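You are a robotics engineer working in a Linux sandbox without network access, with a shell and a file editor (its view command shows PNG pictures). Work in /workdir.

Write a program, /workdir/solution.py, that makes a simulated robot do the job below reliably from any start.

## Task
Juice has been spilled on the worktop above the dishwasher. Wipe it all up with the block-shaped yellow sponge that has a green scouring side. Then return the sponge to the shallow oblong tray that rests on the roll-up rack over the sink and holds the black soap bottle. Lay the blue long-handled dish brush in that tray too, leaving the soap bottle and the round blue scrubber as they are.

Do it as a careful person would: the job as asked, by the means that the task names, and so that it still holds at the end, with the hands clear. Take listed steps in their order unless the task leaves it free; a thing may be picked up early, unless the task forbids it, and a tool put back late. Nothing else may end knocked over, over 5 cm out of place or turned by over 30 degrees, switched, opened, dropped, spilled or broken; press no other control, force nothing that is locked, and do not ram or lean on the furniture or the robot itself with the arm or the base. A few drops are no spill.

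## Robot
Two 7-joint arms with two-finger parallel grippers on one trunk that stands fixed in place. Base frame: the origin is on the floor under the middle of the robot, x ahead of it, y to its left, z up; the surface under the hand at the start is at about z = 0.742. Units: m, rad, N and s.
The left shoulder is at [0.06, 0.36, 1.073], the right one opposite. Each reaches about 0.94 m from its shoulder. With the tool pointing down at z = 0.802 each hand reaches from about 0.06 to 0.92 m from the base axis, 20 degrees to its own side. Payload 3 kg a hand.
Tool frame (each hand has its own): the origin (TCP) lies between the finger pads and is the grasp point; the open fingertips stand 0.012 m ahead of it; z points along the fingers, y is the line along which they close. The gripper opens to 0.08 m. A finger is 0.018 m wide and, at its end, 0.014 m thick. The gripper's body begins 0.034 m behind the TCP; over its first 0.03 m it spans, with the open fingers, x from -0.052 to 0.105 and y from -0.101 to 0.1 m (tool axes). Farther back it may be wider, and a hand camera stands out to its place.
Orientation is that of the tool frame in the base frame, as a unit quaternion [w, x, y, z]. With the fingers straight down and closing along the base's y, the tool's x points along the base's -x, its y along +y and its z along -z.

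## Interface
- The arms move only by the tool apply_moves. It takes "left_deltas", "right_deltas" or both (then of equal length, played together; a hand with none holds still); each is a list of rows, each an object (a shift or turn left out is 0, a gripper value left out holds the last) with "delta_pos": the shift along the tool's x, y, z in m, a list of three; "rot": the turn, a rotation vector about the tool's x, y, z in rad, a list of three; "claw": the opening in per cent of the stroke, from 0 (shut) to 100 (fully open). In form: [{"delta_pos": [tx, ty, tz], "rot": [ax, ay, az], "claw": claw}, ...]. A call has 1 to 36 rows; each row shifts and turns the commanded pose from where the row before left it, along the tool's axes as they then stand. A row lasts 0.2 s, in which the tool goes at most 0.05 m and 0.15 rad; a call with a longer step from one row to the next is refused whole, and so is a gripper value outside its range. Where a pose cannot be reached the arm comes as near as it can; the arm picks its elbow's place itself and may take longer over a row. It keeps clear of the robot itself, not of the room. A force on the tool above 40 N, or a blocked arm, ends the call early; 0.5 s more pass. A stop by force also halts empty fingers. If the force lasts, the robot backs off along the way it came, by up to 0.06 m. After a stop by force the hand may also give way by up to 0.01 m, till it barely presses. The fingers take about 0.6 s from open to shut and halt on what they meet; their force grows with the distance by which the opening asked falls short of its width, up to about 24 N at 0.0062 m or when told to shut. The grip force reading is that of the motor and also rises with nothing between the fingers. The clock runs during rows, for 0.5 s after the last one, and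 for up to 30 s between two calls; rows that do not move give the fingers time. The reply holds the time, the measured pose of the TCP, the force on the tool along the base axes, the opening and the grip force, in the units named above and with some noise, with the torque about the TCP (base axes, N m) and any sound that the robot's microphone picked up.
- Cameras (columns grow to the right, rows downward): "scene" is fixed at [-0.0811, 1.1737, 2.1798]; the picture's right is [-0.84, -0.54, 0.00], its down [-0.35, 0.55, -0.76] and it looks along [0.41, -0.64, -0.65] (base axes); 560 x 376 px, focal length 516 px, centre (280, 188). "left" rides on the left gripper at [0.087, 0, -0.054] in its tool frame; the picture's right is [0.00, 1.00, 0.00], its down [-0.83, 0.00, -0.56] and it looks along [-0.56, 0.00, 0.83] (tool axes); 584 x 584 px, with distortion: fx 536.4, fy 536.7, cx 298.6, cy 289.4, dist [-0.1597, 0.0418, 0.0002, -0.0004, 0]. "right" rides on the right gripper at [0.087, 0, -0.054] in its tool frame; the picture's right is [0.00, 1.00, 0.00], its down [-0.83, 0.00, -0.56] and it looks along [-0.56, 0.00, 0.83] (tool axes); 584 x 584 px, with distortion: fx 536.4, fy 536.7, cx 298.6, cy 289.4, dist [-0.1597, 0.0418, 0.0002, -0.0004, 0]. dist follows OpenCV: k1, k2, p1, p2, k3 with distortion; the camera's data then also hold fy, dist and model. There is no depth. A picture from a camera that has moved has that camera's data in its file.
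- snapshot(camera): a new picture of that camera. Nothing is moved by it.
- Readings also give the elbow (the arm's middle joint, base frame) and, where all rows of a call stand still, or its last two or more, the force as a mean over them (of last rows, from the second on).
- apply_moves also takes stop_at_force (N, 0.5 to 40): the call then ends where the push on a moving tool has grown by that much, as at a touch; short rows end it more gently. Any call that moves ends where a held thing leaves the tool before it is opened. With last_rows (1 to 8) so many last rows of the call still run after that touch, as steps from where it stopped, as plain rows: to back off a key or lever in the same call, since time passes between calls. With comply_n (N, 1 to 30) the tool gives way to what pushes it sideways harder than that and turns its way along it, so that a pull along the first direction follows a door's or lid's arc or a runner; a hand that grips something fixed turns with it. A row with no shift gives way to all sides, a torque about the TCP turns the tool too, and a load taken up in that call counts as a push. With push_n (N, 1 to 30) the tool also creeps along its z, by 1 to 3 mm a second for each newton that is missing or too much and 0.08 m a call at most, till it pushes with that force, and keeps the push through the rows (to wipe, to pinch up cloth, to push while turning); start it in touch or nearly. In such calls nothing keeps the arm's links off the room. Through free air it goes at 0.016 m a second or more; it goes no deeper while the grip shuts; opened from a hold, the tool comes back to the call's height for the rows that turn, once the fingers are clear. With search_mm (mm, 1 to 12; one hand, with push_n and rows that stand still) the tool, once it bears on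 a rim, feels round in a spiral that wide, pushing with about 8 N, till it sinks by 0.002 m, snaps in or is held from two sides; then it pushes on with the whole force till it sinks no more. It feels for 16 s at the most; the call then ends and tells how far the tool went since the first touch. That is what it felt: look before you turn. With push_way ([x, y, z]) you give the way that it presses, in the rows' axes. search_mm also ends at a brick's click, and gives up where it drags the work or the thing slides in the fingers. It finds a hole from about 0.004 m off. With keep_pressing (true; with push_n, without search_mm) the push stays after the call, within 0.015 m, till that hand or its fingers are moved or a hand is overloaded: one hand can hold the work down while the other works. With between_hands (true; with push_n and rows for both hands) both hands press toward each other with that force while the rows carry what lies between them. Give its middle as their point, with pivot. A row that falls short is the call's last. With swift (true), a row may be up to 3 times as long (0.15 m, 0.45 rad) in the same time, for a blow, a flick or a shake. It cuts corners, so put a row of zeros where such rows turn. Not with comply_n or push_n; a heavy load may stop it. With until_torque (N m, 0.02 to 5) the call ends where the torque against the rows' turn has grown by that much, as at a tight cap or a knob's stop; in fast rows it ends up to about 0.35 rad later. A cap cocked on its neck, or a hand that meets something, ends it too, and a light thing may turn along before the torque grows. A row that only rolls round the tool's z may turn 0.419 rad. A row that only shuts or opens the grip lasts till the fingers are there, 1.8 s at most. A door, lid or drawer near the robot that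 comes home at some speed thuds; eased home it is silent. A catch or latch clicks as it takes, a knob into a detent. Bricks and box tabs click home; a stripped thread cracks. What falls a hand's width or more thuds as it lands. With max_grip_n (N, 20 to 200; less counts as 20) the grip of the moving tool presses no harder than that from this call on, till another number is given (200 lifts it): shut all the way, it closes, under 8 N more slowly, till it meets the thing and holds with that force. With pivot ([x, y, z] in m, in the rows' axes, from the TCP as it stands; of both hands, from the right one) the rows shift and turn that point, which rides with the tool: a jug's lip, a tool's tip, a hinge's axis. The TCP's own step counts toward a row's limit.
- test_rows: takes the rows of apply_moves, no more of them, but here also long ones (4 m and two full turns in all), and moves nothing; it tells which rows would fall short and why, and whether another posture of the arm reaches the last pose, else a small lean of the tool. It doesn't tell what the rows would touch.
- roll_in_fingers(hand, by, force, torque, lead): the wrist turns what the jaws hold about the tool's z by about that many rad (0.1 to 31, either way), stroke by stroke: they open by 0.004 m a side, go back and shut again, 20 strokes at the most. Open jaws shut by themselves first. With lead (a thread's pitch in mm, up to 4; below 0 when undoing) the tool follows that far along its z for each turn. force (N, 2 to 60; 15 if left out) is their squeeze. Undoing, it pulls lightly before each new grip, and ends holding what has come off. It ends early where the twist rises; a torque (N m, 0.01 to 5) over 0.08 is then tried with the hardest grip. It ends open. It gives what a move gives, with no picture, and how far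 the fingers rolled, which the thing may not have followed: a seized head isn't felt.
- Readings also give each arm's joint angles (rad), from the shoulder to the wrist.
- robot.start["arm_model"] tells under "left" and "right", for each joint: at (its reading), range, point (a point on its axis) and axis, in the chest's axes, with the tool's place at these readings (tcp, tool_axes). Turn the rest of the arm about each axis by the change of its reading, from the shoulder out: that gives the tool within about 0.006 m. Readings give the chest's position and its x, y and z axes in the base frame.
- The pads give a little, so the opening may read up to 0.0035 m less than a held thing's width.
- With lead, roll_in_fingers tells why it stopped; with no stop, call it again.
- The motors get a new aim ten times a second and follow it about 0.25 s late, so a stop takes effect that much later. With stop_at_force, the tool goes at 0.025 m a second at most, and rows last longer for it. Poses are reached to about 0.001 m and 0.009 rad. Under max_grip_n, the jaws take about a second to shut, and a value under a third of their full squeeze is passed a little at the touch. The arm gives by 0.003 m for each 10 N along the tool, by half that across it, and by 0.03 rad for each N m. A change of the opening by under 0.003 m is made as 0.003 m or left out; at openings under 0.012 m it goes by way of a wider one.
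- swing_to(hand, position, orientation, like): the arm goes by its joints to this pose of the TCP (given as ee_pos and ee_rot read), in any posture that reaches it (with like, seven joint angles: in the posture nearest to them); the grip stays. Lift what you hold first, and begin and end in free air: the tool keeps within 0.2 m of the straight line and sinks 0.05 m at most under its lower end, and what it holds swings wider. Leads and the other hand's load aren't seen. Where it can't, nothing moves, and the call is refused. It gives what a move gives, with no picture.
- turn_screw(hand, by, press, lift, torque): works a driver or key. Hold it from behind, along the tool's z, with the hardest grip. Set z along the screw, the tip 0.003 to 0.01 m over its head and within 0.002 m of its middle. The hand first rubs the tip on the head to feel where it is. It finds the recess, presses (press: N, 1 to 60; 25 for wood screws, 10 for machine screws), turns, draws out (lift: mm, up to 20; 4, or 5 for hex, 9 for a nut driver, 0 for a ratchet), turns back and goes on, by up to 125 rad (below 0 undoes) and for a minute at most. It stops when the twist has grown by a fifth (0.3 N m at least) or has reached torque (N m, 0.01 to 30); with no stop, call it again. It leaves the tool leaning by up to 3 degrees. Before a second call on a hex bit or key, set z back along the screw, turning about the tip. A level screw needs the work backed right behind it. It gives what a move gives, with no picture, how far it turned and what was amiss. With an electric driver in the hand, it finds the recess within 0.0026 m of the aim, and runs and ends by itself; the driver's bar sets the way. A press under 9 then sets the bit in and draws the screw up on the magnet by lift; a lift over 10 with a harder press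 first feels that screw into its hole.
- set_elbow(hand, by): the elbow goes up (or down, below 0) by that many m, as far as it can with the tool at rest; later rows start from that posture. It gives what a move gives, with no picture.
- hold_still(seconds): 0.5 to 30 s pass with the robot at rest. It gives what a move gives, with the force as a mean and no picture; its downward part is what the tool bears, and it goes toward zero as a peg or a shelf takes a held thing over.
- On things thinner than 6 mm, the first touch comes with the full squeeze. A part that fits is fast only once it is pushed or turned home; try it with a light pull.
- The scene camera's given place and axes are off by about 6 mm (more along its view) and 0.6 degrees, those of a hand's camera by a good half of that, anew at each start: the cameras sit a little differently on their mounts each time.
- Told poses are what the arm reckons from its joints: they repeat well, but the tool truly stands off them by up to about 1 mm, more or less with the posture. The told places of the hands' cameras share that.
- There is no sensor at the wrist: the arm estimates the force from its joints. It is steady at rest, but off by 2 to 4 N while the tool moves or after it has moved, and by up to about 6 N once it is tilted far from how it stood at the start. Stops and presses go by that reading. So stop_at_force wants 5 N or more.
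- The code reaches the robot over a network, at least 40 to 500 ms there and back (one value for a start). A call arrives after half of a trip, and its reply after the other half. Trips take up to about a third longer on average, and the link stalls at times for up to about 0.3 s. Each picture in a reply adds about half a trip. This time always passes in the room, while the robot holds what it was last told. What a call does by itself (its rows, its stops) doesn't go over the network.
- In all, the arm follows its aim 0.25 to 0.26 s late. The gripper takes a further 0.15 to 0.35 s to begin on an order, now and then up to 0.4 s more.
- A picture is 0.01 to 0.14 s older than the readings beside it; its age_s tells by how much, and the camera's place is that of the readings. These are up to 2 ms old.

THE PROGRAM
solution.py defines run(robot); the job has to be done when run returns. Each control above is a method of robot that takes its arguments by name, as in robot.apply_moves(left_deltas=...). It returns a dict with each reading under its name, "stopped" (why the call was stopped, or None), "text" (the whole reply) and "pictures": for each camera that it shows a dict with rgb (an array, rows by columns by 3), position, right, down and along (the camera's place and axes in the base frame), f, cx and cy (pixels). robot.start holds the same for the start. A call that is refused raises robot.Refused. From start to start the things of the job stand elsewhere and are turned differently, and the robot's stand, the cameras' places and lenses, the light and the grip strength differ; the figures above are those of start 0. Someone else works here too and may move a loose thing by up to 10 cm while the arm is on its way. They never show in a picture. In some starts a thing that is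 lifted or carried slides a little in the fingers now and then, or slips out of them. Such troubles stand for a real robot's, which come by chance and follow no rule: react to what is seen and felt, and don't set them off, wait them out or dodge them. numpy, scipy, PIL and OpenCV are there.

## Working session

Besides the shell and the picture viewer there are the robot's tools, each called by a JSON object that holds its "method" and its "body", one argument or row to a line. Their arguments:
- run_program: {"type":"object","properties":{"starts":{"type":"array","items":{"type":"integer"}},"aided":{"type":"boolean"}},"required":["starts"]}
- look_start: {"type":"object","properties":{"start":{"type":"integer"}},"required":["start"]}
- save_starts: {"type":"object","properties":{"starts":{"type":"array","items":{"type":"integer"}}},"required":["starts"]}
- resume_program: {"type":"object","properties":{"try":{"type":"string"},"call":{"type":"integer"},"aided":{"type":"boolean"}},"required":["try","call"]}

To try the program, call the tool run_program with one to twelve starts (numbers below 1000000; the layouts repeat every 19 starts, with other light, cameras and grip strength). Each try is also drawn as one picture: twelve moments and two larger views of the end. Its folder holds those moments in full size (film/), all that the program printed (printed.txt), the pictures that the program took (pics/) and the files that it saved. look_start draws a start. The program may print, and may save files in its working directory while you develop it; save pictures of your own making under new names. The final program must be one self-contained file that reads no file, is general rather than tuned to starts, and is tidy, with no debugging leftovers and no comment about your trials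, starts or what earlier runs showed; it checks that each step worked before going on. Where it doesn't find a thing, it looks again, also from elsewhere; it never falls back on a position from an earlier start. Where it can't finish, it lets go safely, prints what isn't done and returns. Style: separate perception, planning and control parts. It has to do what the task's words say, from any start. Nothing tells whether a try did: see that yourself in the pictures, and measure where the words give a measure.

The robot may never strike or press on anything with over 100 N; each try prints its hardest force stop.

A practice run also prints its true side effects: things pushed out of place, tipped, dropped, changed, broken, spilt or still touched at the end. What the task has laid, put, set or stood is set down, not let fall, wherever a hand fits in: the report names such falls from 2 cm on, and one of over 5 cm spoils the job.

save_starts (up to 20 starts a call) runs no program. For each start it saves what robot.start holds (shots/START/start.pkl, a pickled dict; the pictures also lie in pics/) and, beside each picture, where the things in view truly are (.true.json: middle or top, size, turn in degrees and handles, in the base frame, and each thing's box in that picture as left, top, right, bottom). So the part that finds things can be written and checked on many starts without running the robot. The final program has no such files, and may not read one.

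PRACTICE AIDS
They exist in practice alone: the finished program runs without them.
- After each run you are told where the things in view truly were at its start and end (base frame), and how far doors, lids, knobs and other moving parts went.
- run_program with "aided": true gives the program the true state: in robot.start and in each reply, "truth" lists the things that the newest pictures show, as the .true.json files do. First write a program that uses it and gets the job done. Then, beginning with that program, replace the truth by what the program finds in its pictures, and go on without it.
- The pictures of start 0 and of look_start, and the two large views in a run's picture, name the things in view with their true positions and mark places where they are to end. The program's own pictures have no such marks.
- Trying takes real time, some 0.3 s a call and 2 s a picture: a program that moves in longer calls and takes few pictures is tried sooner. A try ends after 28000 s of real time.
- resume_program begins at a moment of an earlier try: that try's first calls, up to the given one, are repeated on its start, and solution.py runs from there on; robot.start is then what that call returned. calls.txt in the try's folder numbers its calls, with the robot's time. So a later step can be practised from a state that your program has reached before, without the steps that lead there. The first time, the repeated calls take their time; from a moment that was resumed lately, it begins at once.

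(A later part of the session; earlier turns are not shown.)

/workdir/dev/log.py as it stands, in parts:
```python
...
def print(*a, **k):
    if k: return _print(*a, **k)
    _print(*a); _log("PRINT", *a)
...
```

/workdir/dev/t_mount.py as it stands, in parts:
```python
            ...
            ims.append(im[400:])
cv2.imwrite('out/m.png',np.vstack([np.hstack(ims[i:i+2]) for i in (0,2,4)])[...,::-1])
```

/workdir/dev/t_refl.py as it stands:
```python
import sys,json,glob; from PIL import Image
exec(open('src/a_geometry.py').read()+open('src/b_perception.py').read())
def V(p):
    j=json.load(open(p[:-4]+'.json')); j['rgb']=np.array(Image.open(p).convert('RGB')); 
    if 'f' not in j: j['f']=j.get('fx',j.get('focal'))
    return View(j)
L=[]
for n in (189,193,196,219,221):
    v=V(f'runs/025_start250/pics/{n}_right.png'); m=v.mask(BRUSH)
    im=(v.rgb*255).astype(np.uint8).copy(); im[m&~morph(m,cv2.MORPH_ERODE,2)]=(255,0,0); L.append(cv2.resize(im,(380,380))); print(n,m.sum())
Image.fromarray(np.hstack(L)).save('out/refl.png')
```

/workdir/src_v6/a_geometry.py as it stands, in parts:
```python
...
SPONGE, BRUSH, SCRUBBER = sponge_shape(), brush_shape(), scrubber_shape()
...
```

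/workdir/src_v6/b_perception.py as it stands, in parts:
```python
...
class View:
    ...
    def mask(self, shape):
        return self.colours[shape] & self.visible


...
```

View /workdir/out/ends_hand.png

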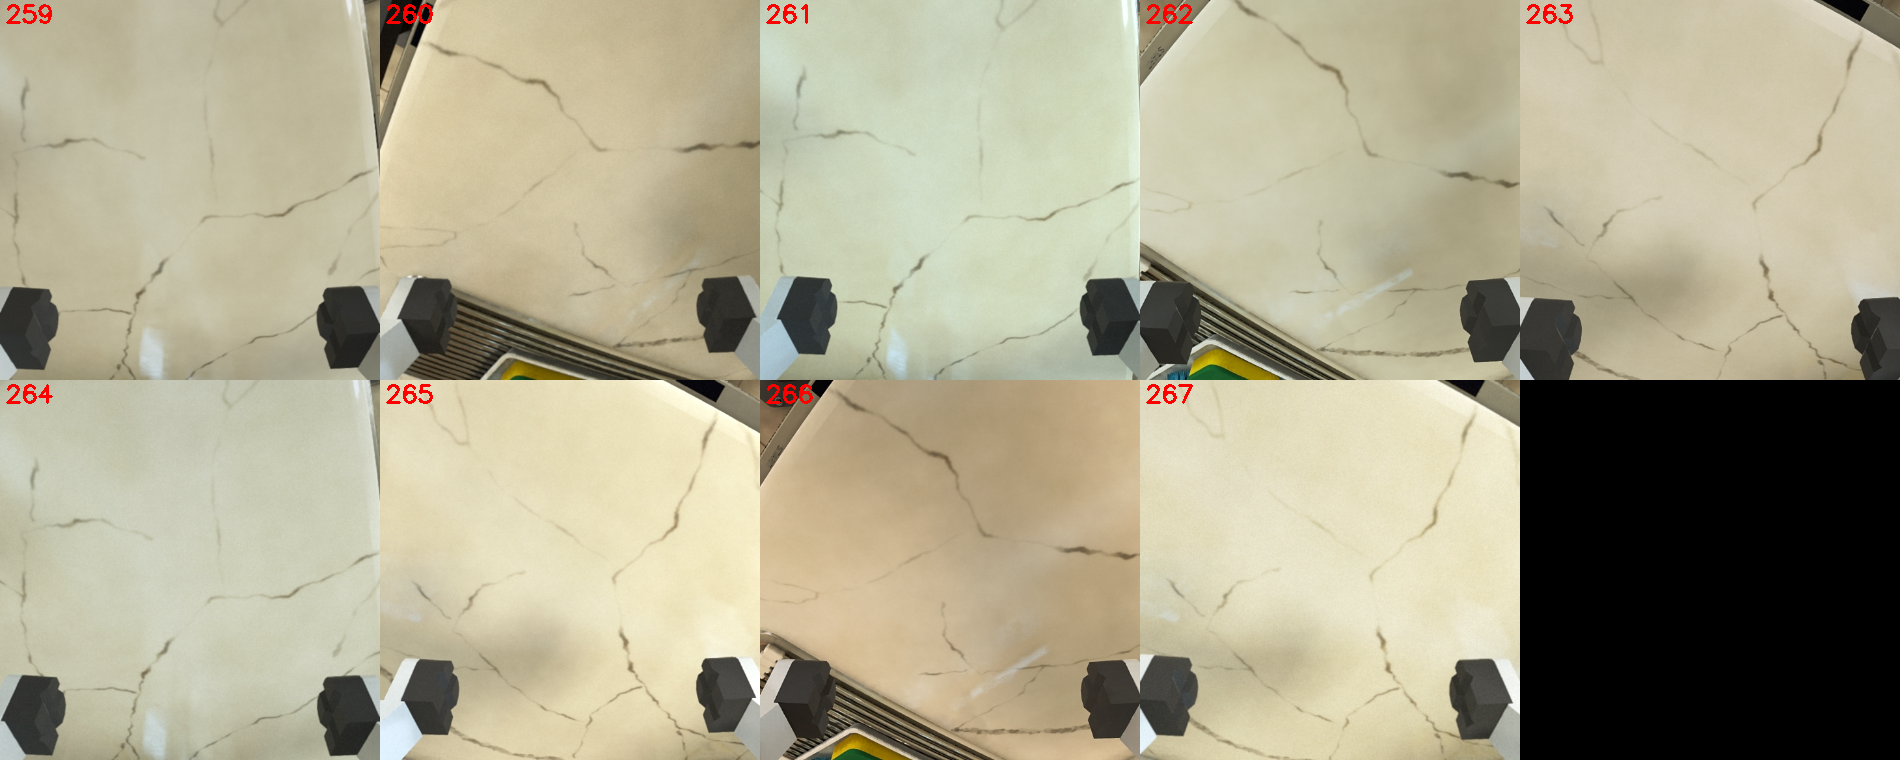

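View /workdir/out/ends_scene.png

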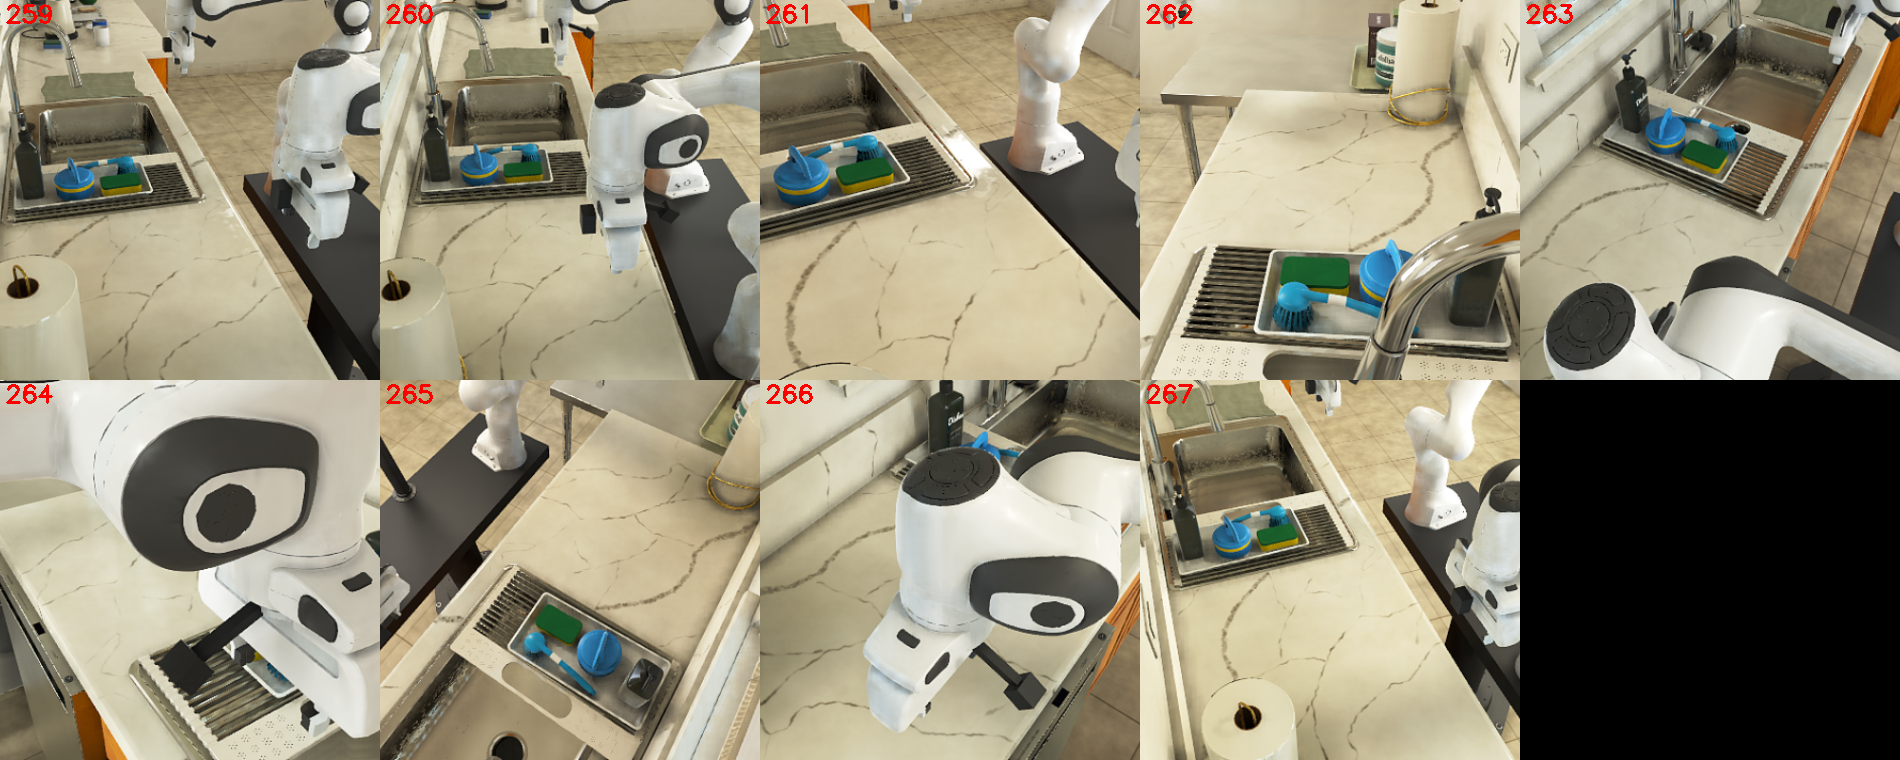

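```bash
cd /workdir; python3 - <<'E'
import glob,cv2,numpy as np,re
exec(open('dev/t_refl.py').read().split('L=[]')[0])
L=[]
p=sorted(glob.glob('runs/026_start266/pics/*_right.png'))
for x in p[-6:-1]:
    im=cv2.resize(cv2.imread(x),(380,380)); cv2.putText(im,'266 '+x.split('/')[-1][:-4],(5,20),0,0.6,(0,0,255),2); L.append(im)
cv2.imwrite('out/m.png',np.vstack([np.hstack(L),cv2.imread('out/refl.png')]))
# sequence of what the fingers hold in the pictures (S sponge, B brush, . nothing)
for r in ('025_start249','025_start250','025_start253','025_start256','026_start260','026_start267'):
    s=''
    for x in sorted(glob.glob(f'runs/{r}/pics/*_left.png')+glob.glob(f'runs/{r}/pics/*_right.png')):
        v=V(x); b=v.mask(BRUSH)[420:600,200:450].mean(); g=v.mask(SPONGE)[420:600,200:450].mean()
        s+='B' if b>0.8 else 'S' if g>0.8 else '.'
    print(r,s)
E
```

```text
025_start249 ............SSSSSSSSS.......SSSSSSS......BB......BBBBBBB........
025_start250 ............SSSSSSSSSS........SSSSSS......BB......BBBB......BBBB......BBBBB........
025_start253 ...........SSSSSSSSSS........SSSSSS......BBBB......B......BBBBBBB........
025_start256 ...........SSSSSSSSSS.......SSSSSSS......BBBB......B......B......BBBBBBBB........
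026_start260 ............SSSSSSSSS.......SSSSSSS......BB......BB......BBBBBBB........
026_start267 ...........SSSSSSSSSS........SSSSSS......BB........BBBB......BBBBBBBB........
```

View /workdir/out/m.png

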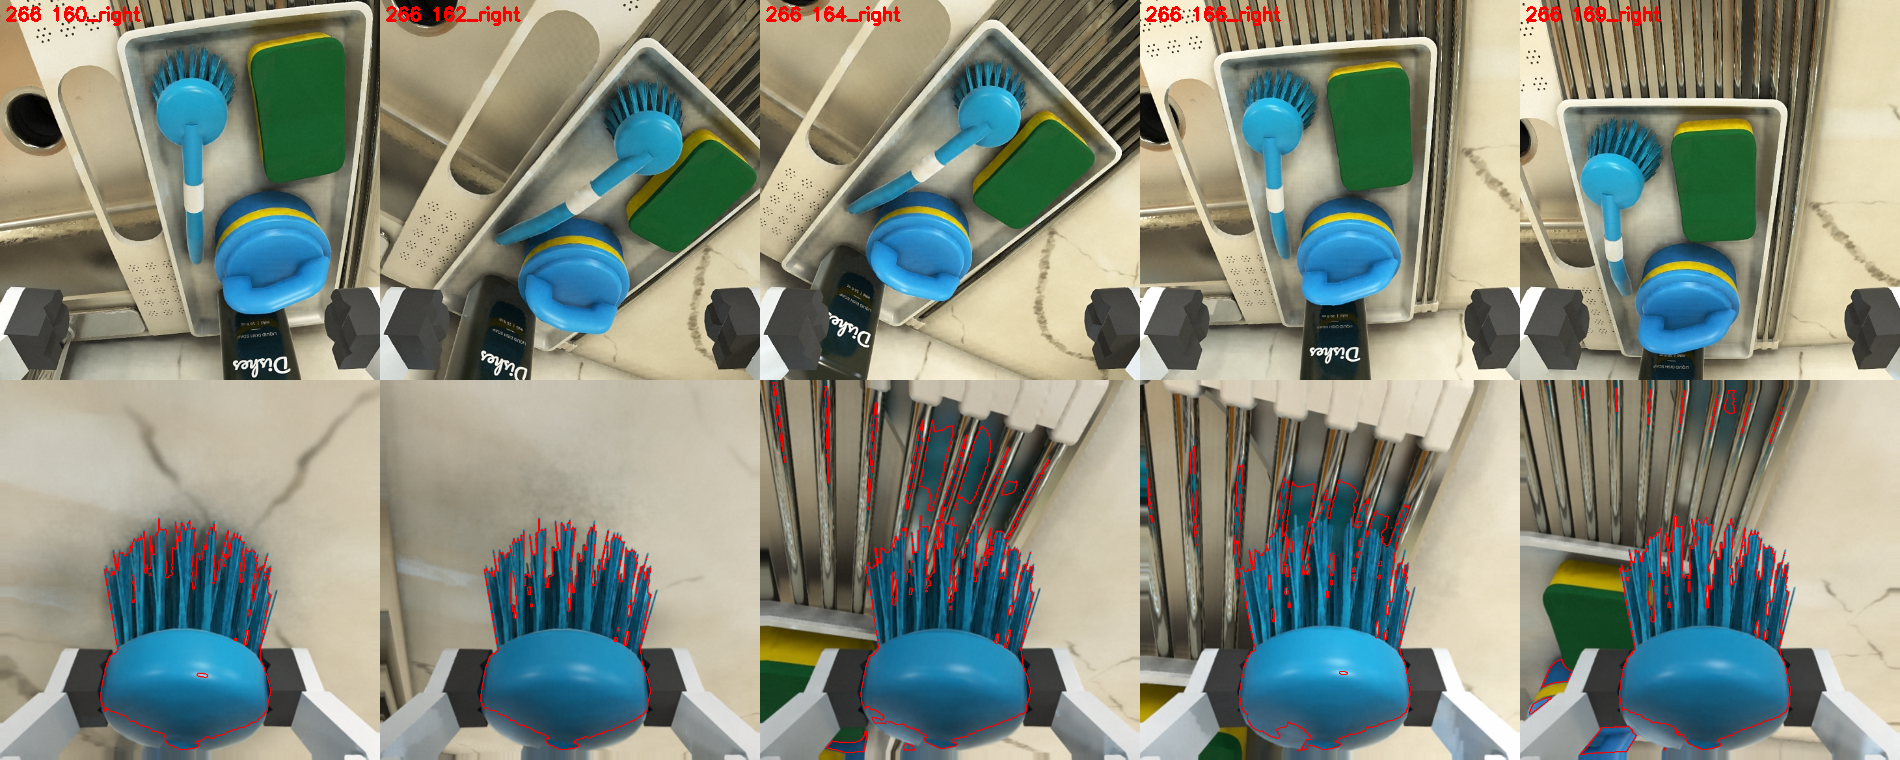

